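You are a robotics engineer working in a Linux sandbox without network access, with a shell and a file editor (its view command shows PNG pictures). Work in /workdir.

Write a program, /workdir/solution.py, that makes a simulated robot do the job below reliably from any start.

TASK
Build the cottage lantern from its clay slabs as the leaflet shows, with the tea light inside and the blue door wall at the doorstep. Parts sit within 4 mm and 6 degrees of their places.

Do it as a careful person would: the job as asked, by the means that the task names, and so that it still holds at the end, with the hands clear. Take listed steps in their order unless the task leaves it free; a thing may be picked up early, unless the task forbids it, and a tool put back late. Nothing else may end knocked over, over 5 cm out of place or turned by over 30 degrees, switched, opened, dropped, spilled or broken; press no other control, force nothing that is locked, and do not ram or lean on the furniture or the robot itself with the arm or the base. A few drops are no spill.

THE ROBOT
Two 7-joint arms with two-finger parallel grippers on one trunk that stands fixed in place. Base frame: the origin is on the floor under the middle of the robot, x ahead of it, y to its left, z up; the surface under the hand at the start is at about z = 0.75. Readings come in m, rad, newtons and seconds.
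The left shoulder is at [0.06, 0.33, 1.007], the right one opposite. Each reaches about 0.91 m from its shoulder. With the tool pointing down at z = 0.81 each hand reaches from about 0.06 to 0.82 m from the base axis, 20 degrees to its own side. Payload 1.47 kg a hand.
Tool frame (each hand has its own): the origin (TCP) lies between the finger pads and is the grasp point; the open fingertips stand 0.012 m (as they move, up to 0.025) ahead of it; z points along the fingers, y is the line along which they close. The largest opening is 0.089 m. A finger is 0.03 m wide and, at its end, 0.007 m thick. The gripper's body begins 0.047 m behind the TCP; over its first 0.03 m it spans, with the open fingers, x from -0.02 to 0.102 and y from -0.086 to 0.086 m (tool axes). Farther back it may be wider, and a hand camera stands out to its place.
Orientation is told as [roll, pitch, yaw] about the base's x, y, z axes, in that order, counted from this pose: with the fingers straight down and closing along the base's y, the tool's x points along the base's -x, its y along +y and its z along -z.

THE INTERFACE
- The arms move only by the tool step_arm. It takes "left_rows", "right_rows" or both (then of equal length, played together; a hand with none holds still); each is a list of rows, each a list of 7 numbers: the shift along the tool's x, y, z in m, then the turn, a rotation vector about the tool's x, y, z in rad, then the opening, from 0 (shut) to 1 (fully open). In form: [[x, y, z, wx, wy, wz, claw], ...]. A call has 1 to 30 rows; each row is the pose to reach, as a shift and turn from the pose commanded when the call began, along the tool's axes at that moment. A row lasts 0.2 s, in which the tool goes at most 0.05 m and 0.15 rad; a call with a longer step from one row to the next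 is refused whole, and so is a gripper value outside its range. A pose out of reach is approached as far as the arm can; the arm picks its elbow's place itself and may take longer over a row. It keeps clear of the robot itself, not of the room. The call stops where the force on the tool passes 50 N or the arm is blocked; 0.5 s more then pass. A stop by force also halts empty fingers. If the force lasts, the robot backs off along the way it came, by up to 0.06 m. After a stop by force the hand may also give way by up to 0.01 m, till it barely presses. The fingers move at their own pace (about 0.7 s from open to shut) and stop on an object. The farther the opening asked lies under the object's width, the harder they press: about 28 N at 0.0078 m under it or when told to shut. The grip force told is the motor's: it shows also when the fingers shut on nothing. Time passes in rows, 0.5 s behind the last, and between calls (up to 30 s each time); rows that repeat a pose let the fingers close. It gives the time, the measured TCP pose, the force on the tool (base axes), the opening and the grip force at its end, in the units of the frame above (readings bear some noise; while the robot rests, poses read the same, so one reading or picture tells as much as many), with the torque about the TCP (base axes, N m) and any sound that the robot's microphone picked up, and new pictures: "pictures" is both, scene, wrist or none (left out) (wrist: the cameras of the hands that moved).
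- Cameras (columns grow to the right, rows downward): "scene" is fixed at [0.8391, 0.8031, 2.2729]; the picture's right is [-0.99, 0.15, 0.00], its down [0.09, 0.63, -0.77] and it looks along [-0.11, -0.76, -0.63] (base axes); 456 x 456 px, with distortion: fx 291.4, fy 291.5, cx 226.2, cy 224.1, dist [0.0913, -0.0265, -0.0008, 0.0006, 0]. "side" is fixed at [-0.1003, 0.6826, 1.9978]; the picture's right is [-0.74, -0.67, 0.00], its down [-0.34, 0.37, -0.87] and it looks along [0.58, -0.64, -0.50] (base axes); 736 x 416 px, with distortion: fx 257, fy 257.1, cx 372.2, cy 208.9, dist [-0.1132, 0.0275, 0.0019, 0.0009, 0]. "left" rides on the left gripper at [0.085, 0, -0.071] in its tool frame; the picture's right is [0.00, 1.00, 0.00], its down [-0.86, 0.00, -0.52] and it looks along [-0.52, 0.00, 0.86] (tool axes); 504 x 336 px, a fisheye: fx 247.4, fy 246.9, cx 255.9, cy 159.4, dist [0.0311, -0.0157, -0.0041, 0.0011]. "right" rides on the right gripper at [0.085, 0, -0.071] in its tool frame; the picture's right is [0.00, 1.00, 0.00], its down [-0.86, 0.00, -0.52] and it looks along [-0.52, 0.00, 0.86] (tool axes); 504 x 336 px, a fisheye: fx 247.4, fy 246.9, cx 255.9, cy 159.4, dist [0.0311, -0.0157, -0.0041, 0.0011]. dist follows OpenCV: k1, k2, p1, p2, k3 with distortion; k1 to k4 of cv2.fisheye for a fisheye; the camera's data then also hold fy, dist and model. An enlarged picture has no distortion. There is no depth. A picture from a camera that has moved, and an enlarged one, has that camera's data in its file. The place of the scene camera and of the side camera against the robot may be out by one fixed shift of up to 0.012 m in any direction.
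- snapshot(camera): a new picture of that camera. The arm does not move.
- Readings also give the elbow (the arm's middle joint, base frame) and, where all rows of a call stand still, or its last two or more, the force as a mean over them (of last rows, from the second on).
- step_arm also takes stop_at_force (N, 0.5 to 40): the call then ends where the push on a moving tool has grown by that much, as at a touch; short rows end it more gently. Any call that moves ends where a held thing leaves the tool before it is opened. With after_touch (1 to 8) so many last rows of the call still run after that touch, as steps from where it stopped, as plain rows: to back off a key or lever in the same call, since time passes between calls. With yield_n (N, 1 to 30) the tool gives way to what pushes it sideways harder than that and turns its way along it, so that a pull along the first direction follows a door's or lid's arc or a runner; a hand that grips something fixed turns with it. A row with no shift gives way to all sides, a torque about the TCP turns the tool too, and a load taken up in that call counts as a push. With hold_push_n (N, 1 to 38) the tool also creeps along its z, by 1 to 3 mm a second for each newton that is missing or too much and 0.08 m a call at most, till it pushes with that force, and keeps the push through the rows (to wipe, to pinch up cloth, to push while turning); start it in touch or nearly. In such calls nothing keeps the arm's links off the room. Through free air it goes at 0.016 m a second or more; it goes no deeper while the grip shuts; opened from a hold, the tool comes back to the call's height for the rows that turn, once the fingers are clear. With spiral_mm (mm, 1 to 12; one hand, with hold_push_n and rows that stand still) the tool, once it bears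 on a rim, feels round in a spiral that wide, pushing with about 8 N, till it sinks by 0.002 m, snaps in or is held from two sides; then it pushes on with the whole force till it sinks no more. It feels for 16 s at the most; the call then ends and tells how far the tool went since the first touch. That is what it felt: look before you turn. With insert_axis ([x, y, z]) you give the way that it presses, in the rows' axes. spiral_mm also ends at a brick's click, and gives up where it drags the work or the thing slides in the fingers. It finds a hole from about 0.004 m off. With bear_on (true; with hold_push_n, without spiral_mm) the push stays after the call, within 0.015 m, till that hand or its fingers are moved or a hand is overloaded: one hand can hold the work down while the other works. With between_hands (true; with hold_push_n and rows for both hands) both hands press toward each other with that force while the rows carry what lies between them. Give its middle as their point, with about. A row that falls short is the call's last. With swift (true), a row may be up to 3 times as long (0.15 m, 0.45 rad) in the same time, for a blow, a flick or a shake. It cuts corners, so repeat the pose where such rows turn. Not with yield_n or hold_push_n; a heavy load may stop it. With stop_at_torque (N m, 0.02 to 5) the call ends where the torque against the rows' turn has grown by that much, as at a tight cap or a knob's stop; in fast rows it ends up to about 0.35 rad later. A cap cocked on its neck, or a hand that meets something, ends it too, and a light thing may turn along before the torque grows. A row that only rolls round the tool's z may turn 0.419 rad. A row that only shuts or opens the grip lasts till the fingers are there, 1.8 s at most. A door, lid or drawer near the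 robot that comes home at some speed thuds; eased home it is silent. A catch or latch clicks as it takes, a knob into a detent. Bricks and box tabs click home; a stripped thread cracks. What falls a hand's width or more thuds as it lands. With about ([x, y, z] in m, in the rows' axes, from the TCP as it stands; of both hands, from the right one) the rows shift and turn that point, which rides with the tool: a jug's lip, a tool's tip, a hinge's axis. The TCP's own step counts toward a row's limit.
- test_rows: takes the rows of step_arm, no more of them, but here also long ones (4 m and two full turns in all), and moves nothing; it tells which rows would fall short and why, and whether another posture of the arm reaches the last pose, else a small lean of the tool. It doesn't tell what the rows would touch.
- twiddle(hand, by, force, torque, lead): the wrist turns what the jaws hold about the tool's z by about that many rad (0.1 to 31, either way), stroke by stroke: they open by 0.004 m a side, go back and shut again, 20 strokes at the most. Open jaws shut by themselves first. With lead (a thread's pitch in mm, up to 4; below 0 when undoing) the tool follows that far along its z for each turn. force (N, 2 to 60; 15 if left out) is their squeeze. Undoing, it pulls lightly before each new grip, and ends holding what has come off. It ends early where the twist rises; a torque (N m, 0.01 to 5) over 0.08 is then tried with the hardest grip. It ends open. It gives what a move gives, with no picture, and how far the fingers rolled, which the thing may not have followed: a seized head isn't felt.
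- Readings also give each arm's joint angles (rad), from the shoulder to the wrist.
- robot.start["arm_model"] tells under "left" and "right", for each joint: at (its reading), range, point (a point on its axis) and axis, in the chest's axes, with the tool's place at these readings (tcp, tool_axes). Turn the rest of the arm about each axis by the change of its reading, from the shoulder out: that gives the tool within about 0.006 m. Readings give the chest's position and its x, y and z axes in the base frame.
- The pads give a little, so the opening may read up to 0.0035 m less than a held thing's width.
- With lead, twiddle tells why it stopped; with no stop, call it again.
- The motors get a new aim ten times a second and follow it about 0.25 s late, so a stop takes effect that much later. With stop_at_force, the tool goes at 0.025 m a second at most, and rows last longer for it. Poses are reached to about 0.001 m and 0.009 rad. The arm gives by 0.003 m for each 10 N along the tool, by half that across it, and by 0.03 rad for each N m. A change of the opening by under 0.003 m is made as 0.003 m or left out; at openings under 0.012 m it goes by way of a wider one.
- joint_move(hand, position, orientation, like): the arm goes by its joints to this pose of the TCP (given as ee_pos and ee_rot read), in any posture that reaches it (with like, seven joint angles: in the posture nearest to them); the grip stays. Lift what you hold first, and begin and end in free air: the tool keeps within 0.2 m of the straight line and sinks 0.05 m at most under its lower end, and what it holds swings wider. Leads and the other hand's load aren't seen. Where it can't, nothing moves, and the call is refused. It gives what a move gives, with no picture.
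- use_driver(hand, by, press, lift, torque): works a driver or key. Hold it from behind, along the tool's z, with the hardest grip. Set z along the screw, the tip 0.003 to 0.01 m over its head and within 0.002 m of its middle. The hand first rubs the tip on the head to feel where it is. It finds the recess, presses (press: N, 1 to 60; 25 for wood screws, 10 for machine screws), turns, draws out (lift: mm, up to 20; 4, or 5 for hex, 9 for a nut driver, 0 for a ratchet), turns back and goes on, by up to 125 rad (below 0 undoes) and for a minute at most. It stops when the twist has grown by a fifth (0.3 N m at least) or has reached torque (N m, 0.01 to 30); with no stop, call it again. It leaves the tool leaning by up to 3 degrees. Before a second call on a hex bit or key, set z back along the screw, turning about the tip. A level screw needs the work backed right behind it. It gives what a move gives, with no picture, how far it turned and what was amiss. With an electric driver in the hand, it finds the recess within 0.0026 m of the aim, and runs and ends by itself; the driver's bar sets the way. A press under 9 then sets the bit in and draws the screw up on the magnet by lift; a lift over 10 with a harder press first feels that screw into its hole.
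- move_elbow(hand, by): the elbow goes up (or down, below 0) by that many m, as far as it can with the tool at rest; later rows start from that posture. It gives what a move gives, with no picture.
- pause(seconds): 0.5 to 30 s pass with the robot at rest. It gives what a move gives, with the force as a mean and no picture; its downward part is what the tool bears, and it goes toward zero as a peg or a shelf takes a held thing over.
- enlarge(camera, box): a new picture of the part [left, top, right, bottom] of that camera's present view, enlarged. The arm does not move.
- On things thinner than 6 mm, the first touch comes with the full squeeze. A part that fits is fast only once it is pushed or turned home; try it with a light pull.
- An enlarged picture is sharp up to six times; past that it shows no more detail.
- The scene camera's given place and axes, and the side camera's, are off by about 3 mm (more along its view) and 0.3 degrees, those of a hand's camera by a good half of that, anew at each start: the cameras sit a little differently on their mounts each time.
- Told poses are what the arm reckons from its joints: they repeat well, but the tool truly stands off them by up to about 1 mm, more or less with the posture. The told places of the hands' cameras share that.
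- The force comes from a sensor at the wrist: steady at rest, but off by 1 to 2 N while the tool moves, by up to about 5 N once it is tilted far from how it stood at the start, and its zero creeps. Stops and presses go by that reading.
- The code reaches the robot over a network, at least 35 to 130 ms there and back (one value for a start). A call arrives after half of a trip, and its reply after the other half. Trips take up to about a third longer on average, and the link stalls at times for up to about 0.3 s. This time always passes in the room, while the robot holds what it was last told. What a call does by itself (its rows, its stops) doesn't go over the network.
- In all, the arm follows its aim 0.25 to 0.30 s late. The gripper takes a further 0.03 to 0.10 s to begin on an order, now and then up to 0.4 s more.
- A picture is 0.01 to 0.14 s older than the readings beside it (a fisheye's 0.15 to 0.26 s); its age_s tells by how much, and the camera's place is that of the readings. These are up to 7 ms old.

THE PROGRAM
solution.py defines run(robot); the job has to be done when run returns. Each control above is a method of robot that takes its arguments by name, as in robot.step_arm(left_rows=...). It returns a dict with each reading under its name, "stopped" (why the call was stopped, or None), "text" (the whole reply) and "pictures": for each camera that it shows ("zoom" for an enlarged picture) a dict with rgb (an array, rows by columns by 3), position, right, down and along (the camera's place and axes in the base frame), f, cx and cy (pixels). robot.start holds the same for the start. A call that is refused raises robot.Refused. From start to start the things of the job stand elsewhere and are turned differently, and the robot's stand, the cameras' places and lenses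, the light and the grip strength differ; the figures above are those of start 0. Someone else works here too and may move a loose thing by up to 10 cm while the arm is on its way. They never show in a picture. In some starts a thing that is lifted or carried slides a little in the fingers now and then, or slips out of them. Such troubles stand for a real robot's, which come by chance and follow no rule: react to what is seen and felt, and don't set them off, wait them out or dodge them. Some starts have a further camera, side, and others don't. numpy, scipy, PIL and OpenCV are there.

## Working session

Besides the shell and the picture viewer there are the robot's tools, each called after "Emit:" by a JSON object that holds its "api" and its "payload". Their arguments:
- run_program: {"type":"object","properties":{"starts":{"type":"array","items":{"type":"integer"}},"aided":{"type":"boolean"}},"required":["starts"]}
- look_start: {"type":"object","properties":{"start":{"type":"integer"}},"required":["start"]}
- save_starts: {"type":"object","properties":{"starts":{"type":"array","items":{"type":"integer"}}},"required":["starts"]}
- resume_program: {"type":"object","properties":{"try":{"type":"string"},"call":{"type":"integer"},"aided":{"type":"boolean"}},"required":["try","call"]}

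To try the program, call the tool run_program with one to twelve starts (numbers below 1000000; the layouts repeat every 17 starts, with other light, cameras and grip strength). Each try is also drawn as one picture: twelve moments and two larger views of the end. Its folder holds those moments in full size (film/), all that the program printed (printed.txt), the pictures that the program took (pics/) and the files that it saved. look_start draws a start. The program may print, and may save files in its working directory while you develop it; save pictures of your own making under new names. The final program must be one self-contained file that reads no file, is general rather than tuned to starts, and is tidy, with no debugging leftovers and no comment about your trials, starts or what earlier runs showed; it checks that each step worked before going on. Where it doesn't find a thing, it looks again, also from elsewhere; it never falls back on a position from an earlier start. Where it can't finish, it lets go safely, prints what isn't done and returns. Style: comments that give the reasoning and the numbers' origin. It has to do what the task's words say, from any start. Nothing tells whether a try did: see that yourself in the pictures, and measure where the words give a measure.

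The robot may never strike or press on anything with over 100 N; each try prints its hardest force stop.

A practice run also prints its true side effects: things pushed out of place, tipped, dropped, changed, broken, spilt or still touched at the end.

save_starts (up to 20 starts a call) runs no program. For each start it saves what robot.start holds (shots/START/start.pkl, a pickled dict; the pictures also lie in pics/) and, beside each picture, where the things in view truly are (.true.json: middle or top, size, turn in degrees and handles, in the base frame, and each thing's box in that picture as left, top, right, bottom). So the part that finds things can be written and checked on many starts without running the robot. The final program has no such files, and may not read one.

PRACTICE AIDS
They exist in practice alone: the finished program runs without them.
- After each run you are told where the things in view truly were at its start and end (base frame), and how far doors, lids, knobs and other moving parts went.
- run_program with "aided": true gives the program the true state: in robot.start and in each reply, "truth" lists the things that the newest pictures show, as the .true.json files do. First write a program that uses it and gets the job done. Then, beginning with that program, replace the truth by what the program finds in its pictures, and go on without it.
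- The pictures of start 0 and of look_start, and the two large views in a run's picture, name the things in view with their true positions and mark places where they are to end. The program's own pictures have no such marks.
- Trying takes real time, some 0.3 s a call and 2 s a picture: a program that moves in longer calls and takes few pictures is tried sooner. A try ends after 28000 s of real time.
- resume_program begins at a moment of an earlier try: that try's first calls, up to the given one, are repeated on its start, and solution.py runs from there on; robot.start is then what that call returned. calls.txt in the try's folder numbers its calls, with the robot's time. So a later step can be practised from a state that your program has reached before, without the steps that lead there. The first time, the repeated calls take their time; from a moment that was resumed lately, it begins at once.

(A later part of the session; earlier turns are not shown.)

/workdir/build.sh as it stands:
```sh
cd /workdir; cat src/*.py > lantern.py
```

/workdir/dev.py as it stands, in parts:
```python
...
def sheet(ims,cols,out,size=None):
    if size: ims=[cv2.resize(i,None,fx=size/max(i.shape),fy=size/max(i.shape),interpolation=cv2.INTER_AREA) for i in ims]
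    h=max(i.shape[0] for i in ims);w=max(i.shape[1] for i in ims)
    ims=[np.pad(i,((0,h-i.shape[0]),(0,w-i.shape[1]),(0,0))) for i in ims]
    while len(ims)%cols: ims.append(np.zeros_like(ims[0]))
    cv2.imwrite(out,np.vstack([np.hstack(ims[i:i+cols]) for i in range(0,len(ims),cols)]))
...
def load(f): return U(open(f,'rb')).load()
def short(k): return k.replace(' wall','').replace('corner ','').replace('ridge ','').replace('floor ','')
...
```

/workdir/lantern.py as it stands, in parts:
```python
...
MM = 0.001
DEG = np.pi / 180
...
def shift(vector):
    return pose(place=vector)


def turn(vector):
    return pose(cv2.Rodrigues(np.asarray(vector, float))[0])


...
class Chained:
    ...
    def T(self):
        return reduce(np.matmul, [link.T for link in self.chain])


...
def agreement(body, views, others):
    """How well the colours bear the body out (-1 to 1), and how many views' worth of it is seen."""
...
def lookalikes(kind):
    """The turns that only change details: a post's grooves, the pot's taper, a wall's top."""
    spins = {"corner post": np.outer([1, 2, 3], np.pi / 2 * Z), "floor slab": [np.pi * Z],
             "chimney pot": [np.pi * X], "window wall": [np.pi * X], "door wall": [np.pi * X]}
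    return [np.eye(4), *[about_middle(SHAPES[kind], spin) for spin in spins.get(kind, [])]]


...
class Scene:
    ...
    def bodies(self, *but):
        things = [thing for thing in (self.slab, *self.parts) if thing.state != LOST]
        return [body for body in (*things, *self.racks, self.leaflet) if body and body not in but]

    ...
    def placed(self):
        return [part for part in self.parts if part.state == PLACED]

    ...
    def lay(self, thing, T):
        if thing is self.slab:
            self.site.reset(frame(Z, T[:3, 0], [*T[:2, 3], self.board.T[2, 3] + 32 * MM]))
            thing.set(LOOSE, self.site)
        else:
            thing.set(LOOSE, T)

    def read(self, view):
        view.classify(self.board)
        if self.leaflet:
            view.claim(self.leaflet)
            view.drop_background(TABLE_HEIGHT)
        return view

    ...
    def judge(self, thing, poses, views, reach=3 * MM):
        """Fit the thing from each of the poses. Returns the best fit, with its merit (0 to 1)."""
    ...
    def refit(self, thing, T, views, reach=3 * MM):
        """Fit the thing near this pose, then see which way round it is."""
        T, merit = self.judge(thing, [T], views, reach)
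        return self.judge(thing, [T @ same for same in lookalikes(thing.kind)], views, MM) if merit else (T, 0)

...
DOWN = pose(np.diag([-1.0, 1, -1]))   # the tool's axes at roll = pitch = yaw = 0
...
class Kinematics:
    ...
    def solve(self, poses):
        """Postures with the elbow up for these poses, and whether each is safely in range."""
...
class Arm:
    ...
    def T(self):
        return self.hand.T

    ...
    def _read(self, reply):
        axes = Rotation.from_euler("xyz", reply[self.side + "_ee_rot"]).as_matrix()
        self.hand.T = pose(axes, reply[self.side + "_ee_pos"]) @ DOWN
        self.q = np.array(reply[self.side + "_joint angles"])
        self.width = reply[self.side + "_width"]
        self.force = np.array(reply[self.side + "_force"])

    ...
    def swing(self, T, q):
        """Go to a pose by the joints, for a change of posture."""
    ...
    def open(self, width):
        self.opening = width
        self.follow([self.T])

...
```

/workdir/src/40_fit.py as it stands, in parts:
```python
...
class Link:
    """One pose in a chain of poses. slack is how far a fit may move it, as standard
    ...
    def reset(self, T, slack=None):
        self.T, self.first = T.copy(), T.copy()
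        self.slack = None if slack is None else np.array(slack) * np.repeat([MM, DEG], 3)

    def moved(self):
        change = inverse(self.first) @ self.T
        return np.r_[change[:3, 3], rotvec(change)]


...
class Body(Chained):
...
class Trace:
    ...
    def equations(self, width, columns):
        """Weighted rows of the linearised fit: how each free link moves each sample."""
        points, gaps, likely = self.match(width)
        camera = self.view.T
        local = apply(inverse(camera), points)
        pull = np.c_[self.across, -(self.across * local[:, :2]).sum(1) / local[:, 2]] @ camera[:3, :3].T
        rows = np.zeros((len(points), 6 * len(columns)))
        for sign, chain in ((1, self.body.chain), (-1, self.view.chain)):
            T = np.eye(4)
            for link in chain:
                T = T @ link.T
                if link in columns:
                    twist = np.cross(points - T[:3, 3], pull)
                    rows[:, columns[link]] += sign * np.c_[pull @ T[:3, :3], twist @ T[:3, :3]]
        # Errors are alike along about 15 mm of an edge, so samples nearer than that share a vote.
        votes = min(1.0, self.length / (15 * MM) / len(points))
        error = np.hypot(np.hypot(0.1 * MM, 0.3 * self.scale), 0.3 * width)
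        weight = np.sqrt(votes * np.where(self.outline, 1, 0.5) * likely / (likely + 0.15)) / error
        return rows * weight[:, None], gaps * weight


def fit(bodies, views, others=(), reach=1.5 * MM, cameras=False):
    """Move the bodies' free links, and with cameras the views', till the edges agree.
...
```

```bash
cd /workdir/runs/011_start0 && cut -c1-190 log.txt | head -135
```

```text
[32] stock med 1.7 beam:err1/6d chimney roof@[ 657 -236  801]t0 crested roof@[ 655 -326  795]t0 crested roof@[ 636 -414  795]t0 chimney pot@[ 537 -386  771]t0
[32] tea light take:r c1.4 t0 w38 at [ 482. -153.  794.] 2s
[38]   refit m0.69 moved 2.3 0.8d [-1.9 -0.7 -1.4]
[42] tea light place:r c0.7 t0 w38 at [622. -76. 813.] 0s
[46]   line site [-0.13  0.48  0.28] 0.03d sup 0.87/822 held [-0.52 -0.   -0.62] [-0.01 -0.4  -0.  ] sup 0.66/231
[48]   line site [ 0.26  0.05 -0.25] -0.01d sup 0.89/738 held [-0.29 -0.01 -1.04] [ 0.03 -0.36 -0.  ] sup 0.73/231
[49]   lower from [0.5 0.4 7.8] to [-1.1 -0.5 -0.2] F [-1.1 -0.5  3.8] True
[52]   line site [-0.41  0.16 -0.01] -0.01d sup 0.83/761 tea :0.9/0.3
[52] post take:r c1.1 t0 w24 at [ 398. -199.  827.] 0s
[57]   refit m0.72 moved 1.0 0.5d [-1.7 -0.9  0.1]
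[61] post place:r c0.9 t0 w24 at [664. -13. 843.] 0s
[65]   line site [-0.05 -0.18 -0.31] 0.05d sup 0.84/1035 held [-0.18  0.02 -0.69] [0.42 0.43 0.01] sup 0.84/201
[67]   line site [-0.18 -0.06  0.17] -0.01d sup 0.82/880 held [-1.15  0.05 -0.06] [0.42 0.95 0.12] sup 0.75/196
[69]   line site [ 0.09 -0.27  0.11] -0.01d sup 0.80/895 held [-1.5   0.08  0.3 ] [0.6  1.14 0.4 ] sup 0.67/225
[72]   lower from [ 0.4  0.3 19.8] to [-0.5 -0.7  0.6] F [-0.1 -0.1 -0.7] True
[75]   line site [ 0.28  0.32 -0.36] 0.00d sup 0.80/929 post:0.8/1.1 tea :0.9/0.2
[75] post take:r c0.5 t0 w24 at [ 536. -209.  850.] 0s
[79]   refit m0.65 moved 0.5 0.1d [-0.7 -0.8  0.7]
[83] post place:r c0.3 t0 w24 at [ 664. -137.  856.] 0s
[87]   line site [-0.58 -1.1   0.42] 0.00d sup 0.84/1084 held [-1.33 -0.01 -0.32] [-0.35  0.65  0.05] sup 0.88/213
[89]   line site [ 0.33  0.17 -0.25] 0.01d sup 0.85/973 held [-1.1  -0.04 -0.67] [-0.53  0.57  0.03] sup 0.87/217
[90]   lower from [ 0.5 -1.  21.2] to [-0.7  0.5  0.4] F [-0.2  0.   0.7] True
[93]   line site [ 0.14 -0.08  0.04] -0.05d sup 0.84/795 post:0.9/0.1 post:0.9/0.4 tea :0.9/0.3
[93] post take:r c0.5 t0 w24 at [ 534. -466.  851.] 0s
[97]   refit m0.70 moved 0.6 0.5d [-1.2  0.2  0.5]
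[101] post place:r c0.3 t0 w24 at [580. -14. 856.] 0s
[105]   line site [0.92 1.14 0.37] 0.22d sup 0.80/772 held [-1.17  0.01 -0.11] [0.44 0.17 0.01] sup 0.85/219
[107]   line site [-0.89 -0.28 -0.13] -0.15d sup 0.79/731 held [-1.55  0.04  0.1 ] [0.54 0.37 0.05] sup 0.74/219
[108]   lower from [ 0.2 -0.3 20.1] to [-0.8 -0.7 -0. ] F [-1.1 -0.5  3.5] True
[111]   line site [ 0.41  0.28 -0.16] 0.02d sup 0.81/858 post:0.9/0.1 post:0.9/0.3 post:0.8/1.3 tea :0.9/0.3
[111] post take:r c8.8 t0 w24 at [ 723. -518.  779.] 3s
[115]   refit m0.77 moved 0.7 0.6d [-0.6 -0.   0.4]
[119] post hand over:l c6.7 t45 w24 at [ 436.   23. 1020.] 2s
[126]   refit m0.55 moved 1.2 89.5d [-0.5 -0.7  0. ]
[133] post place:l c0.8 t15 w24 at [ 577. -137.  843.] 0s
[136]   line site [ 0.43  0.19 -0.16] -0.14d sup 0.77/578 held [-1.37  0.03  0.8 ] [-0.16  0.21 -0.  ] sup 0.84/234
[138]   line site [-0.37 -0.51  0.06] -0.13d sup 0.77/488 held [-1.57  0.05  0.9 ] [-0.18  0.05  0.03] sup 0.79/240
[139]   lower from [ 0.3  0.4 19.5] to [-1.6 -1.2  1.2] F [-0.3  0.   0.2] True
[142]   line site [ 0.67  0.58 -0.26] 0.13d sup 0.83/378 post:0.8/0.4 tea :0.8/0.3
[142] long grey take:r c0.9 t0 w8 at [468. 120. 803.] 0s
[148]   refit m0.33 moved 1.1 0.2d [-0.3 -0.3  0.8]
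[152] long grey place:r c0.7 t0 w8 at [665. -75. 825.] 0s
[156]   line site [-1.28 -0.04  0.71] 0.20d sup 0.79/672 held [0.29 0.02 2.34] [-0.16 -1.65  0.34] sup 0.75/238
[158]   line site [ 0.17 -0.02 -0.28] -0.14d sup 0.79/662 held [0.81 0.01 1.97] [-0.24 -1.72  0.34] sup 0.64/219
[160]   lower from [ 0.2  1.2 80.7] to [ 0.3 -0.3 -0.5] F [-1.3 -2.4  1.9] True
[163]   line site [ 0.23 -0.43 -0.07] -0.09d sup 0.80/494 long:0.9/0.5 post:0.8/0.2 post:0.7/0.5 post:0.8/0.6 post:0.9/0.2 tea :0.8/0.2
[163] short grey take:l c0.8 t0 w8 at [469. 251. 803.] 1s
[170]   refit m0.63 moved 1.2 1.9d [-0.8 -0.2  0.9]
[174] short grey place:l c0.6 t0 w8 at [623. -13. 825.] 0s
[178]   line site [1.1  0.76 0.02] -0.11d sup 0.86/593 held [-1.74  0.01 -0.47] [ 0.14  1.11 -0.05] sup 0.93/159
[180]   line site [-0.3   0.2  -0.05] 0.01d sup 0.83/562 held [-2.    0.03 -0.51] [ 0.29  1.08 -0.01] sup 0.90/160
[182]   lower from [-0.  -0.1 80.4] to [-1.2 -0.8  0.7] F [-3.5 -0.8  0.5] True
[185]   line site [-0.12 -0.6  -0.06] 0.01d sup 0.82/394 long:0.8/0.4 post:0.8/0.7 post:0.7/0.5 shor:0.8/0.1 tea :0.8/0.2
[185] short grey take:l c6.5 t0 w8 at [539. 250. 808.] 4s
[190]   refit m0.66 moved 1.3 0.2d [-0.8 -0.9  1.4]
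[194] short grey park:l c5.8 t0 w8 at [478.   5. 808.] 1s
[198]   line site [-0.64 -0.31 -0.43] -0.14d sup 0.87/158 held [-1.36 -0.    0.83] [ 0.03 -1.49 -0.08] sup 0.83/159
[200]   line site [ 0.1  -0.28  0.5 ] 0.08d sup 0.93/121 held [-1.75  0.01  1.34] [ 0.11 -1.25 -0.03] sup 0.83/159
[201]   lower from [0.2 0.6 3.7] to [-1.4 -0.7  0.1] F [-1.  -0.2  0.1] True
[203] short grey take:r c0.5 t0 w8 at [478.   5. 803.] 0s
[210]   refit m0.56 moved 1.1 1.2d [-1.1 -1.   0.6]
[214] short grey place:r c0.3 t0 w8 at [ 622. -138.  825.] 0s
[218]   line site [ 0.9  -0.25  0.  ] 0.26d sup 0.85/606 held [-1.08 -0.   -0.59] [0.2  0.73 0.03] sup 0.93/159
[220]   line site [-0.19 -0.06 -0.09] -0.05d sup 0.84/491 held [-1.34  0.02 -0.59] [0.28 0.91 0.1 ] sup 0.91/160
[223]   lower from [ 1.  -0.5 79.9] to [-0.1  0.3  0.9] F [-3.9  0.4  1. ] True
[226]   line site [-0.26 -0.11 -0.06] 0.06d sup 0.81/386 long:0.9/0.6 post:0.8/0.3 post:0.8/0.5 shor:0.9/0.2 tea :0.8/0.2
[226] door take:r c0.7 t0 w8 at [538. 120. 803.] 0s
[231]   refit m0.69 moved 1.1 1.2d [-0.4 -0.8  1.4]
[235] door place:r c0.4 t0 w8 at [580. -76. 825.] 0s
[239]   line site [-1.18 -0.29  0.23] 0.00d sup 0.77/551 held [-0.67 -0.    0.47] [-0.23 -0.03  0.24] sup 0.85/239
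[241]   line site [-0.29 -0.29  0.12] -0.21d sup 0.80/533 held [-0.91 -0.03 -0.14] [0.06 0.67 0.27] sup 0.85/239
[243]   lower from [ 0.2 -0.4 80. ] to [0.1 0.4 0.2] F [-0.2  0.5  0.5] True
[246]   line site [0.82 0.32 0.37] 0.28d sup 0.75/449 door:1.0/0.2 long:0.8/2.2 post:0.7/0.8 post:0.7/0.3 post:0.8/0.6 post:0.7/0.3 shor:0.7/2.1 shor:0.8/0.3 tea :0.8/0.3
[246] window take:r c1.5 t15 w8 at [608. 116. 803.] 0s
[251]   refit m0.67 moved 0.5 0.4d [-0.9 -0.3  0.4]
[255] window place:r c0.7 t15 w8 at [665. -79. 863.] 0s
[259]   line site [ 0.33  0.91 -0.61] -0.13d sup 0.73/630 held [ 0.17  0.03 -0.54] [-0.02 -0.02  0.06] sup 0.92/144
[261]   line site [-0.34 -0.12  0.03] -0.04d sup 0.78/570 held [-0.39  0.03 -0.69] [-0.04  0.81  0.1 ] sup 0.91/144
[262]   lower from [-0.1  0.5 41.2] to [ 0.3 -1.3  1.8] F [-1.  -0.3  0.6] True
[265]   line site [0.74 0.35 0.07] 0.04d sup 0.75/625 door:0.8/0.7 long:1.0/0.2 wind:0.9/0.3 post:0.8/0.3 post:0.7/0.3 post:0.6/0.6 post:0.7/0.6 shor:0.7/0.9 shor:0.8/2.6 tea :0.8/0.4
[265] window take:l c0.8 t0 w8 at [679. 119. 803.] 0s
[271]   refit m0.69 moved 1.2 0.8d [-1.3 -1.4  0.2]
[275] window place:l c0.6 t0 w8 at [580. -75. 863.] 0s
[279]   line site [-0.75 -1.42 -0.1 ] -0.08d sup 0.76/423 held [-0.34 -0.01 -1.52] [-0.13  1.36 -0.  ] sup 0.82/241
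[281]   line site [0.19 0.39 0.21] -0.01d sup 0.77/436 held [-0.47 -0.02 -2.05] [-0.17  1.43  0.01] sup 0.82/241
[285]   lower from [-0.3 -0.3 42. ] to [0.6 0.  2.2] F [-1.4  0.6  0.3] False
[287]   line site [ 0.01  0.01 -0.04] 0.05d sup 0.74/446 held [-0.63 -0.02 -2.17] [-0.14  1.64  0.03] sup 0.79/241
[289]   line site [ 0.03 -0.16  0.06] -0.03d sup 0.77/423 held [-0.53 -0.03 -2.12] [-0.06  1.76  0.03] sup 0.82/241
[293]   lower from [-1.  -0.5 42.2] to [ 0.5 -0.6  2.9] F [-1.6  0.2  1.1] False
[295]   line site [ 0.25  0.26 -0.  ] 0.07d sup 0.75/431 held [-0.64 -0.03 -2.28] [0.01 1.7  0.04] sup 0.80/237
[297]   line site [-0.08 -0.07  0.14] -0.06d sup 0.76/425 held [-0.52 -0.04 -2.1 ] [0.06 1.59 0.03] sup 0.83/241
[301]   lower from [-1.  -0.  41.9] to [ 0.3 -0.4  2.4] F [-1.6  0.1 -0.1] False
[303]   line site [-0.16 -0.2  -0.18] -0.01d sup 0.78/423 held [-0.57 -0.04 -2.12] [0.14 1.75 0.05] sup 0.80/238
[307]   lower from [ 1.3  0.1 42.1] to [ 0.8 -0.2  2.6] F [-1.5 -0.7  0.1] False
[308] SAY Looking again: the window wall doesn't go in
[323] stock med 1.5 beam:err1/9d chimney roof@[ 656 -236  801]t0 crested roof@[ 656 -326  794]t0 crested roof@[ 636 -413  794]t0 long grey:LOST post:err1/178d gable:LOST gable:LOST short gre
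[328]   line site [-1.02  1.   -0.17] 0.15d sup 0.58/486 held [-0.56 -0.04 -1.56] [-0.16  1.04  0.12] sup 0.79/238
[330]   line site [ 0.91 -0.71  0.04] 0.03d sup 0.62/357 held [-0.74 -0.08 -2.17] [-0.13  1.38  0.05] sup 0.88/238
[331]   lower from [ 0.7 -0.5  4.7] to [-0.5 -1.6  2.3] F [-1.  -0.3 -0.3] False
[333]   line site [ 0.16 -0.14  0.25] -0.10d sup 0.69/346 held [-0.65 -0.1  -2.09] [-0.09  1.5   0.02] sup 0.88/238
[335]   line site [ 0.04  0.29 -0.24] 0.07d sup 0.66/349 held [-0.64 -0.12 -2.25] [-0.08  1.41  0.02] sup 0.87/237
[336]   lower from [-0.6  0.5  3.8] to [-0.2 -1.9  2.6] F [-1.4 -0.1 -0.3] False
[338]   line site [-0.34 -0.04  0.1 ] 0.01d sup 0.60/341 held [-0.72 -0.13 -2.23] [-0.05  1.46  0.01] sup 0.89/238
[339]   lower from [0.1 1.4 3.2] to [ 0.6 -1.8  2.8] F [-1.4  0.1  0.1] False
[341]   line site [ 0.24 -0.03  0.08] 0.00d sup 0.64/341 held [-0.65 -0.15 -1.94] [-0.06  1.27  0.03] sup 0.87/252
[343]   line site [ 0.17  0.09 -0.33] 0.01d sup 0.65/354 held [-0.53 -0.17 -1.82] [-0.1   0.97  0.05] sup 0.84/270
[344]   lower from [ 0.5 -0.1  4.2] to [-0.8 -1.4  2. ] F [-0.8 -0.6 -0.6] True
[346] SAY Looking again: no way is found to get the long grey wall into its place
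[377] stock med 1.9 beam:err2/6d chimney roof@[ 656 -236  800]t0 crested roof@[ 656 -326  794]t0 crested roof@[ 637 -413  794]t0 long grey:LOST short grey:LOST short grey:LOST chimney pot@[ 
[377] long grey NO LEG
[377] short grey NO LEG
[377] short grey NO LEG
[377] SAY Looking again: no way is found to get the long grey wall into its place
[407] stock med 2.0 chimney roof@[ 657 -236  800]t0 crested roof@[ 656 -326  794]t0 crested roof@[ 637 -413  794]t0 long grey:LOST short grey:LOST short grey:LOST chimney pot@[ 538 -386  771
[407] long grey NO LEG
[407] short grey NO LEG
[407] short grey NO LEG
[407] SAY Looking again: no way is found to get the long grey wall into its place
[437] stock med 1.9 beam:err2/9d chimney roof@[ 656 -236  800]t0 crested roof@[ 656 -326  794]t0 crested roof@[ 637 -413  794]t0 long grey:LOST short grey:LOST short grey:LOST chimney pot@[ 
[437] long grey NO LEG
[437] short grey NO LEG
[437] short grey NO LEG
[437] SAY Looking again: no way is found to get the long grey wall into its place
[467] stock med 2.2 chimney roof@[ 657 -236  800]t0 crested roof@[ 656 -326  794]t0 crested roof@[ 637 -413  794]t0 long grey:LOST short grey:LOST short grey:LOST chimney pot@[ 538 -386  771
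[467] long grey NO LEG
[467] short grey NO LEG
[467] short grey NO LEG
[467] SAY Looking again: no way is found to get the long grey wall into its place
```

```bash
cd /workdir/runs/011_start0 && sed -n '38,52p;66,73p;156,161p;279,286p;330,331p' mycalls.txt | cut -c1-200
```

```text
51 90.7 step_arm r (7, [-0.0, 0.0, -60.0], 46) [621.2 -75.9 869.1] F [-0.1 -0.3  0.4] w 46.4 
53 92.3 step_arm r (2, [0.0, 0.0, 0.0], 40) [621.3 -75.9 868.8] F [0.1 0.  0.3] w 39.6 
54 93.7 step_arm r (3, [0.2, 0.0, -30.0], 40) [621.2 -76.4 899.2] F [-0.1 -0.2  0.3] w 39.6 
55 95.8 joint_move r  [ 397.7 -198.3  917.4] F [ 0.  -0.1  0.3] w 39.6 
56 97.1 step_arm r (3, [-0.4, -0.1, 29.9], 40) [ 398.4 -198.5  887.8] F [0.1 0.  0.4] w 39.6 
58 98.4 step_arm r (2, [0.1, -0.1, 15.2], 40) [ 398.1 -199.1  872.3] F [ 0.  -0.1  0.4] w 39.6 
59 101.7 step_arm r (13, [-0.0, 0.9, 44.8], 40) [ 398.5 -197.9  827.8] F [-0.2  0.1  0.3] w 39.6 
60 102.9 step_arm r (2, [0.0, 0.0, 0.0], 0) [ 398.5 -198.   827.9] F [-0.3  0.   0.5] w 24.0 
61 105.2 step_arm r (8, [0.0, -0.2, -60.0], 0) [ 398.7 -198.4  887.3] F [ 0.1  0.2 -0.6] w 24.0 
62 107.0 step_arm r (5, [0.0, -0.3, -100.0], 0) [ 398.3 -198.   988. ] F [ 0.   0.  -0.5] w 24.0 
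63 109.3 joint_move r  [637.6 -27.  989.5] F [ 0.1  0.  -0.4] w 24.0 
64 111.4 step_arm r (7, [14.4, 26.1, 100.1], 0) [664.5 -12.7 889. ] F [ 0.   0.  -0.5] w 24.0 
66 113.7 step_arm r (7, [-1.1, -1.1, 26.8], 0) [662.3 -14.3 862.4] F [ 0.1  0.1 -0.4] w 24.0 
68 115.1 step_arm r (2, [1.4, 1.0, -0.5], 0) [663.5 -12.5 863.2] F [ 0.   0.1 -0.5] w 24.0 
70 117.6 step_arm r (16, [0.2, -0.5, 22.3], 0) [663.  -12.8 856.7] F [-0.3  0.  -0.6] w 24.0 stopped in row 8 (right hand): the force on the tool changed by as much as was asked; the commanded pose no
86 144.5 step_arm r (7, [0.3, 0.6, 100.3], 0) [ 662.5 -137.2  901.5] F [-0.1  0.  -0.4] w 24.0 
88 146.9 step_arm r (7, [1.9, 0.1, 25.5], 0) [ 663.1 -139.8  876.9] F [ 0.  -0.1 -0.6] w 24.0 
90 151.2 step_arm r (17, [-0.7, 0.5, 23.7], 0) [ 662.7 -139.   856. ] F [-0.2  0.   0.7] w 24.0 stopped in row 17 (right hand): the force on the tool changed by as much as was asked; the commanded pos
91 152.4 step_arm r (2, [0.0, 0.0, 0.0], 32) [ 662.7 -139.   856. ] F [-0.3  0.1  0.4] w 32.4 
92 154.3 step_arm r (6, [0.0, 0.0, -60.0], 32) [ 662.  -138.9  915.7] F [0.1 0.  0.3] w 32.4 
94 156.1 step_arm r (2, [0.0, 0.0, 0.0], 40) [ 662.  -138.9  915.7] F [ 0.  -0.2  0.1] w 40.4 
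95 159.0 joint_move r  [ 533.  -466.3  910.4] F [-0.2  0.   0.3] w 40.4 
96 160.1 step_arm r (2, [0.3, -0.4, -0.1], 40) [ 534.4 -466.1  910.4] F [-0.3  0.2  0.5] w 40.4 
197 354.2 step_arm l (7, [-0.2, -0.4, 100.1], 0) [477.5   4.8 838.2] F [-0.9  0.1 -0.6] w 8.0 
199 356.6 step_arm l (7, [0.7, 1.7, 25.1], 0) [476.7   4.  813.5] F [-0.9 -0.2 -0.7] w 8.0 
201 358.6 step_arm l (7, [0.2, 0.5, 6.2], 0) [477.    2.8 809.8] F [-1.  -0.2  0.1] w 8.0 stopped in row 6 (left hand): the force on the tool changed by as much as was asked; the commanded pose now li
202 359.9 step_arm l (2, [0.0, 0.0, 0.0], 24) [475.9   3.1 809.8] F [-0.9 -0.2 -0.6] w 24.0 
203 361.9 step_arm l (7, [-0.0, 0.0, -60.0], 24) [476.3   5.1 869.8] F [-0.8 -0.1 -0.6] w 24.0 
204 363.3 step_arm l (3, [0.7, 0.1, -30.0], 24) [476.    4.5 900.3] F [-0.6 -0.1 -0.6] w 24.0 
354 614.6 joint_move r  [ 436.3 -202.  1030.7] F [-0.4  0.2  0.5] w 88.8 
355 615.6 step_arm r (2, [-0.3, 0.6, 0.0], 89) [ 436.  -203.2 1030.5] F [-0.5  0.1  0.5] w 88.8 
357 618.3 joint_move r  [ 546.1 -100.1 1096.3] F [-0.6  0.2  0.3] w 88.8 
358 619.4 step_arm r (2, [0.4, 0.1, 0.1], 89) [ 546.1 -100.2 1096.2] F [-0.5 -0.1  0.4] w 88.8 
360 621.2 joint_move r  [ 544.5 -335.5 1095.8] F [-0.7  0.2  0.5] w 88.8 
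361 622.2 step_arm r (2, [0.0, -0.3, 0.1], 89) [ 544.3 -334.9 1095.6] F [-0.5  0.3  0.4] w 88.8 
363 624.2 joint_move r  [ 359.1 -479.8 1079.6] F [-0.5  0.   0.4] w 88.8 
364 625.3 step_arm r (2, [0.9, 0.2, -0.4], 89) [ 360.9 -479.7 1079.9] F [-0.5  0.   0.3] w 88.8 
424 720.2 step_arm r (2, [-1.7, 0.8, -0.4], 89) [ 358.3 -480.9 1080.6] F [-0.8  0.3  0.2] w 88.8 
425 721.3 step_arm l (2, [0.0, 0.0, 0.0], 89) [ 359.2  480.2 1080.1] F [-1.2 -0.6 -0.4] w 88.8 
```

```bash
cd /workdir/runs/011_start0 && python -c "
import sys;sys.path.insert(0,'/workdir')
from dev import *
sheet([cv2.imread(f) for f in ['069l.jpg','126r.jpg','148r.jpg','158l.jpg','246l.jpg','281l.jpg']],3,'/workdir/v/a.png')"
```

```text
(no output)
```

View /workdir/v/a.png

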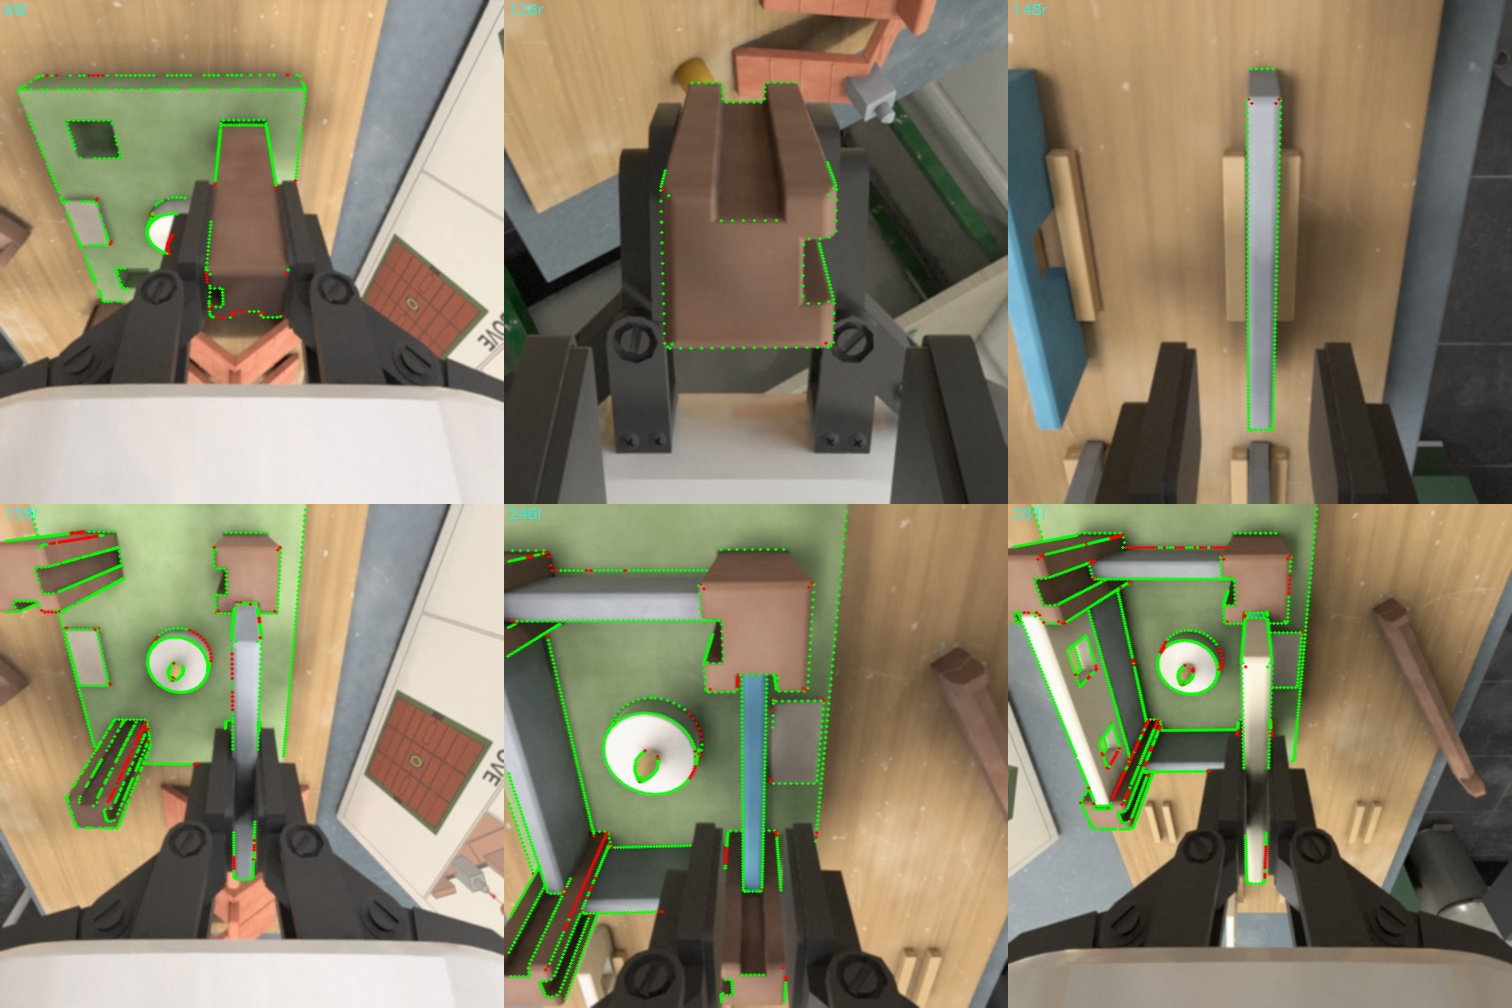

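```bash
cd /workdir && grep -m2 "^70 \|^201 " runs/011_start0/mycalls.txt | cut -c80-500; grep "^15[89] \|^160 \|^28[2-5] " runs/011_start0/mycalls.txt | cut -c1-125
cat > solution.py <<'EOF'
import sys; sys.path.insert(0,'/workdir')
from dev import *
def run(robot):
    a=Arm(robot,'right');T=shift([.62,-.1,.95])@turn(Z*np.pi)@DOWN
    l=Arm(robot,'left');l.swing(l.home,l.joints.solve([l.home])[0][0])
    a.swing(T,a.joints.solve([T])[0][0])
    def p(): return (a.T-T)[:3,3]*1000
    def rows(ds):
        r=robot.step_arm(right_rows=[[*(float(x)*MM for x in d),0,0,0,1] for d in ds]);a._read(r);return p()*[1,-1,-1]
    print('jm',p()*[1,-1,-1],a.T[:3,:3].diagonal())
    print('zero',rows([(0,0,0)]*2),rows([(0,0,0)]*8))
    for ax in (0,1):
        e=np.eye(3)[ax]
        for s in (.3,-.3): print(ax,s,np.array([rows([e*s]*2)[ax] for _ in range(7)]))
        print(ax,'1,1,-1,-1,2,-2',np.array([rows([e*s]*2)[ax] for s in (1,1,-1,-1,2,-2)]))
    print('now',p()*[1,-1,-1])
    for z in (20,-20,20,-20): print('z',z,rows([(0,0,z/2),(0,0,z),(0,0,z)]),rows([(0,0,0)]*2))
EOF
```

```text
 -0.6] w 24.0 stopped in row 8 (right hand): the force on the tool changed by as much as was asked; the commanded pose now lies on the row's line, as far along as the tool got
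0.1] w 8.0 stopped in row 6 (left hand): the force on the tool changed by as much as was asked; the commanded pose now lies on the row's line, as far along as the tool got
159 282.1 step_arm r (22, [-3.2, 0.1, 66.4], 0) [663.3 -77.4 840.9] F [-0.3  0.2 -0.4] w 8.0 
160 284.5 step_arm r (9, [0.5, 0.5, 16.1], 0) [664.  -76.7 826.8] F [-1.3 -2.4  1.9] w 8.0 
282 495.0 step_arm l (20, [0.6, -0.3, 44.5], 0) [579.9 -75.6 863.4] F [-1.7  0.1  0.2] w 8.0 stopped in row 20 (left hand): t
283 496.6 step_arm l (6, [0.3, -0.5, 4.6], 0) [580.8 -76.4 863.8] F [-1.5  0.2  0. ] w 8.0 stopped in row 5 (left hand): the 
284 498.2 step_arm l (6, [-0.5, 0.4, 5.0], 0) [580.6 -76.  864.2] F [-1.7  0.1  0.7] w 8.0 stopped in row 5 (left hand): the 
285 500.0 step_arm l (6, [-0.0, 0.1, 5.4], 0) [581.1 -75.8 863.5] F [-1.4  0.6  0.3] w 8.0 stopped in row 6 (left hand): the 
```

Emit:
{"api": "run_program", "payload": {"starts": [0]}}

```text
start 0: the program ran to its end; ended at 63 s after 52 calls; force stops 0; side effects: none; picture: runs/012_start0/film.png
truly, at the start (base frame, m): green floor slab middle [0.62, -0.076, 0.773], turned -90.0 degrees; battery tea light middle [0.481, -0.153, 0.778], turned 165.0 degrees; brown corner post middle [0.532, -0.466, 0.806], turned -31.0 degrees; brown corner post middle [0.397, -0.199, 0.796], turned 54.0 degrees; brown corner post middle [0.535, -0.21, 0.806], turned -40.0 degrees; brown corner post middle [0.718, -0.551, 0.762], turned -7.0 degrees; door wall middle [0.537, 0.119, 0.779], turned -90.0 degrees; long grey wall middle [0.467, 0.12, 0.779], turned -90.0 degrees; short grey wall middle [0.467, 0.25, 0.779], turned -90.0 degrees; short grey wall middle [0.537, 0.249, 0.779], turned -90.0 degrees; window wall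 middle [0.607, 0.119, 0.779], turned -90.0 degrees; window wall middle [0.677, 0.118, 0.779], turned -90.0 degrees; gable wall middle [0.607, 0.249, 0.795], turned -90.0 degrees; gable wall middle [0.677, 0.248, 0.795], turned -90.0 degrees; ridge beam middle [0.445, -0.033, 0.778], turned -56.0 degrees; crested roof piece middle [0.655, -0.236, 0.795], turned -90.0 degrees
truly, at the end (base frame, m): green floor slab middle [0.62, -0.076, 0.773], turned -90.0 degrees; battery tea light middle [0.481, -0.153, 0.778], turned 165.0 degrees; brown corner post middle [0.532, -0.466, 0.806], turned -31.0 degrees; brown corner post middle [0.397, -0.199, 0.796], turned 54.0 degrees; brown corner post middle [0.535, -0.21, 0.806], turned -40.0 degrees; brown corner post middle [0.718, -0.551, 0.762], turned -7.0 degrees; door wall middle [0.537, 0.119, 0.779], turned -90.0 degrees; long grey wall middle [0.467, 0.12, 0.779], turned -90.0 degrees; short grey wall middle [0.467, 0.25, 0.779], turned -90.0 degrees; short grey wall middle [0.537, 0.249, 0.779], turned -90.0 degrees; window wall middle [0.607, 0.119, 0.779], turned -90.0 degrees; window wall middle [0.677, 0.118, 0.779], turned -90.0 degrees; gable wall middle [0.607, 0.249, 0.795], turned -90.0 degrees; gable wall middle [0.677, 0.248, 0.795], turned -90.0 degrees; ridge beam middle [0.445, -0.033, 0.778], turned -56.0 degrees; crested roof piece middle [0.655, -0.236, 0.795], turned -90.0 degrees
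jm [-0.1  0.5 -0.3] [ 1. -1. -1.]
zero [-0.3  0.4 -0.2] [-0.3  0.4 -0.2]
0 0.3 [-0.3  0.7  0.8  0.8  0.8  2.3  2.2]
0 -0.3 [2.2 2.2 0.9 0.9 0.9 0.  0. ]
0 1,1,-1,-1,2,-2 [ 1.   2.1  1.   0.   2.3 -0.1]
1 0.3 [0.4 0.4 0.4 1.5 1.4 1.4 2.3]
1 -0.3 [2.2 1.5 1.5 1.5 0.4 0.5 0.4]
1 1,1,-1,-1,2,-2 [1.4 1.2 1.2 0.2 2.4 0.1]
now [ 0.1  0.1 -0. ]
z 20 [-0.4  0.2 19.8] [-0.3  0.2 19.6]
z -20 [-0.3  0.3 -0.6] [-0.3  0.4 -0.3]
z 20 [-0.4  0.4 20.3] [-0.4  0.4 20. ]
z -20 [-0.1  0.1  0.5] [-0.2  0.1  0.6]
```

```bash
cd /workdir && cat > sub.py <<'EOF'
def sub(path, old, new, count=1):
    path='/workdir/src/'+path
    s=open(path).read(); assert old in s, (path, old); open(path,'w').write(s.replace(old,new,count))
def cut(path, start, end, new):
    path='/workdir/src/'+path
    s=open(path).read(); a=s.index(start); b=s.index(end,a) if end else len(s); open(path,'w').write(s[:a]+new+s[b:])
EOF
python - <<'EOF'
from sub import *
sub('40_fit.py','''        return rows * weight[:, None], gaps * weight
''','''        # Blur and glare swell or shrink a whole outline by up to 0.2 mm, which must not pass for
        # a change of distance: take out the share of the equations that such a swelling explains.
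        system, swelling = np.c_[rows, gaps] * weight[:, None], weight * self.outline * 0.2 * MM
        size = swelling @ swelling + 1e-12
        system -= np.outer(swelling, swelling @ system) * (1 - (1 + size) ** -0.5) / size
        return system[:, :-1], system[:, -1]
''')
EOF
sh build.sh; cat > t14.py <<'EOF'
from dev import *
d=sys.argv[1]
for f in sorted(glob.glob(d+'/*line.pkl')):
    sc,v,h=load(f)
    if h is None or int(f[-11:-8])>290: continue
    o=[]
    for sl in ([3,.2,3,.3,4,.3],[.8,.2,.6,.3,.6,.3]):
        sc,v,h=load(f);sc.read(v);B=[sc.slab,*sc.placed(),h]
        sc.lay(sc.slab,sc.site.T);sc.site.reset(sc.site.T,[3,3,.7,.1,.1,1])
        for p in sc.placed(): p.chain[1].reset(p.seat,[.6,.6,.4,.7,.7,1])
        h.chain[1].reset(np.eye(4),sl);fit(B,[v],sc.bodies(*B),2*MM,cameras=True)
        m=h.chain[1].moved();o.append(f"x{m[0]*1000:5.1f} z{m[2]*1000:5.1f} ry{m[4]/DEG:5.1f} s{h.support:.2f}")
    print(f[-11:-8],short(h.kind)[:6].ljust(6),' | '.join(o),'mount',(v.chain[1].moved()[:3]*1000).round(1),(v.chain[1].moved()[3:]/DEG).round(2))
EOF
python t14.py runs/011_start0 | awk 'NR%2==0'
cat > t15.py <<'EOF'
from dev import *
for f in sorted(glob.glob(sys.argv[1]+'/*refit.pkl')):
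    sc,t,vs=load(f)
    if len(lookalikes(t.kind))<2: continue
    sc.read(vs[0]);T,m=sc.judge(t,[t.T],vs);o=[]
    for s in lookalikes(t.kind):
        b=Body(t.shape,Link(T@s,[2,2,2,2,2,2]));fit([b],vs,sc.bodies(t),MM);o.append(f"{b.support:.2f}/{b.seen*1000:.0f}={b.seen*(b.support-.5)*1000:.0f}")
    print(f[-12:-9],short(t.kind),*o)
EOF
python t15.py runs/011_start0
cat > t16.py <<'EOF'
from dev import *
sc,vs=load(sys.argv[1])
for v in vs: sc.read(v)
for p in sc.placed():
    b=Body(p.shape,Link(p.T,[.5]*6));fit([b],vs,sc.bodies(p),1.5*MM);print(short(p.kind),np.round(agreement(p,vs,sc.bodies(p)),2),round(b.support,2),round(b.seen*1000),end=' | ')
EOF
python t16.py runs/011_start0/323stock.pkl
```

```text
048 tea li x -0.5 z -0.7 ry -0.4 s0.72 | x -0.4 z -0.4 ry -0.3 s0.72 mount [ 0.  -0.2  0.1] [ 0.11 -0.04 -0.03]
067 post   x -0.6 z -0.6 ry  0.8 s0.74 | x -0.3 z -0.4 ry  0.6 s0.73 mount [-0.1 -0.1  0. ] [0.05 0.06 0.06]
087 post   x -1.2 z -0.6 ry  0.6 s0.87 | x -0.6 z -0.5 ry  0.4 s0.86 mount [ 0.  -0.2  0.1] [ 0.08 -0.03 -0.04]
105 post   x -1.0 z -0.3 ry  0.1 s0.85 | x -0.6 z -0.3 ry  0.0 s0.85 mount [-0.1 -0.2  0.1] [0.02 0.03 0.04]
136 post   x -0.8 z  0.6 ry  0.2 s0.79 | x -0.2 z  0.2 ry  0.1 s0.74 mount [-0. -0.  0.] [0.05 0.04 0.  ]
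156 long g x -0.0 z  0.9 ry  0.1 s0.73 | x  0.0 z  0.4 ry  0.3 s0.72 mount [-0. -0.  0.] [ 0.05 -0.03 -0.1 ]
178 short  x -1.7 z -0.7 ry  1.3 s0.92 | x -0.9 z -0.1 ry  0.1 s0.91 mount [-0.  -0.2 -0. ] [0.13 0.03 0.04]
198 short  x -1.5 z  1.3 ry -1.6 s0.84 | x -1.0 z  0.2 ry -0.3 s0.82 mount [-0.  -0.1 -0.2] [ 0.05 -0.01  0.01]
218 short  x -1.0 z -0.7 ry  0.9 s0.93 | x -0.6 z -0.2 ry  0.1 s0.92 mount [-0.  -0.2  0. ] [ 0.15 -0.05 -0.04]
239 door   x -0.7 z -0.1 ry  0.8 s0.84 | x -0.4 z  0.2 ry  0.2 s0.85 mount [-0.  -0.1 -0. ] [ 0.07  0.06 -0.03]
259 window x -0.1 z -0.3 ry  0.1 s0.92 | x  0.0 z -0.0 ry -0.1 s0.91 mount [-0.1 -0.   0.1] [ 0.06 -0.02 -0.01]
279 window x -0.5 z -0.5 ry  0.2 s0.80 | x -0.3 z -0.1 ry -0.1 s0.79 mount [ 0.  -0.1  0.1] [-0.04  0.01 -0.  ]
287 window x -0.6 z -1.0 ry  0.6 s0.78 | x -0.3 z -0.2 ry -0.1 s0.76 mount [ 0.  -0.1  0.1] [-0.05  0.   -0.01]
057 post 0.91/315=128 0.81/315=97 0.71/324=68 0.80/324=97
079 post 0.82/316=102 0.73/326=74 0.61/336=38 0.73/316=72
097 post 0.89/316=124 0.80/326=97 0.70/326=64 0.79/316=92
115 post 0.87/236=87 0.88/234=90 0.78/255=71 0.72/278=61
126 post 0.71/188=39 0.90/188=75 0.73/190=44 0.54/190=8
231 door 0.94/290=127 0.82/309=99
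251 window 0.94/243=106 0.94/243=106
271 window 0.93/357=152 0.93/357=153
door [0.94 1.35] 0.57 686 | long grey [-0.69  0.91] 0.5 239 | window [0.53 1.59] 0.68 837 | post [0.37 0.68] 0.57 532 | post [0.46 1.49] 0.6 825 | post [0.64 1.41] 0.53 885 | post [0.44 0.95] 0.61 674 | short grey [0.13 2.18] 0.45 406 | short grey [-0.22  1.34] 0.65 276 | tea light [0.5  3.01] 0.78 536 | 
```

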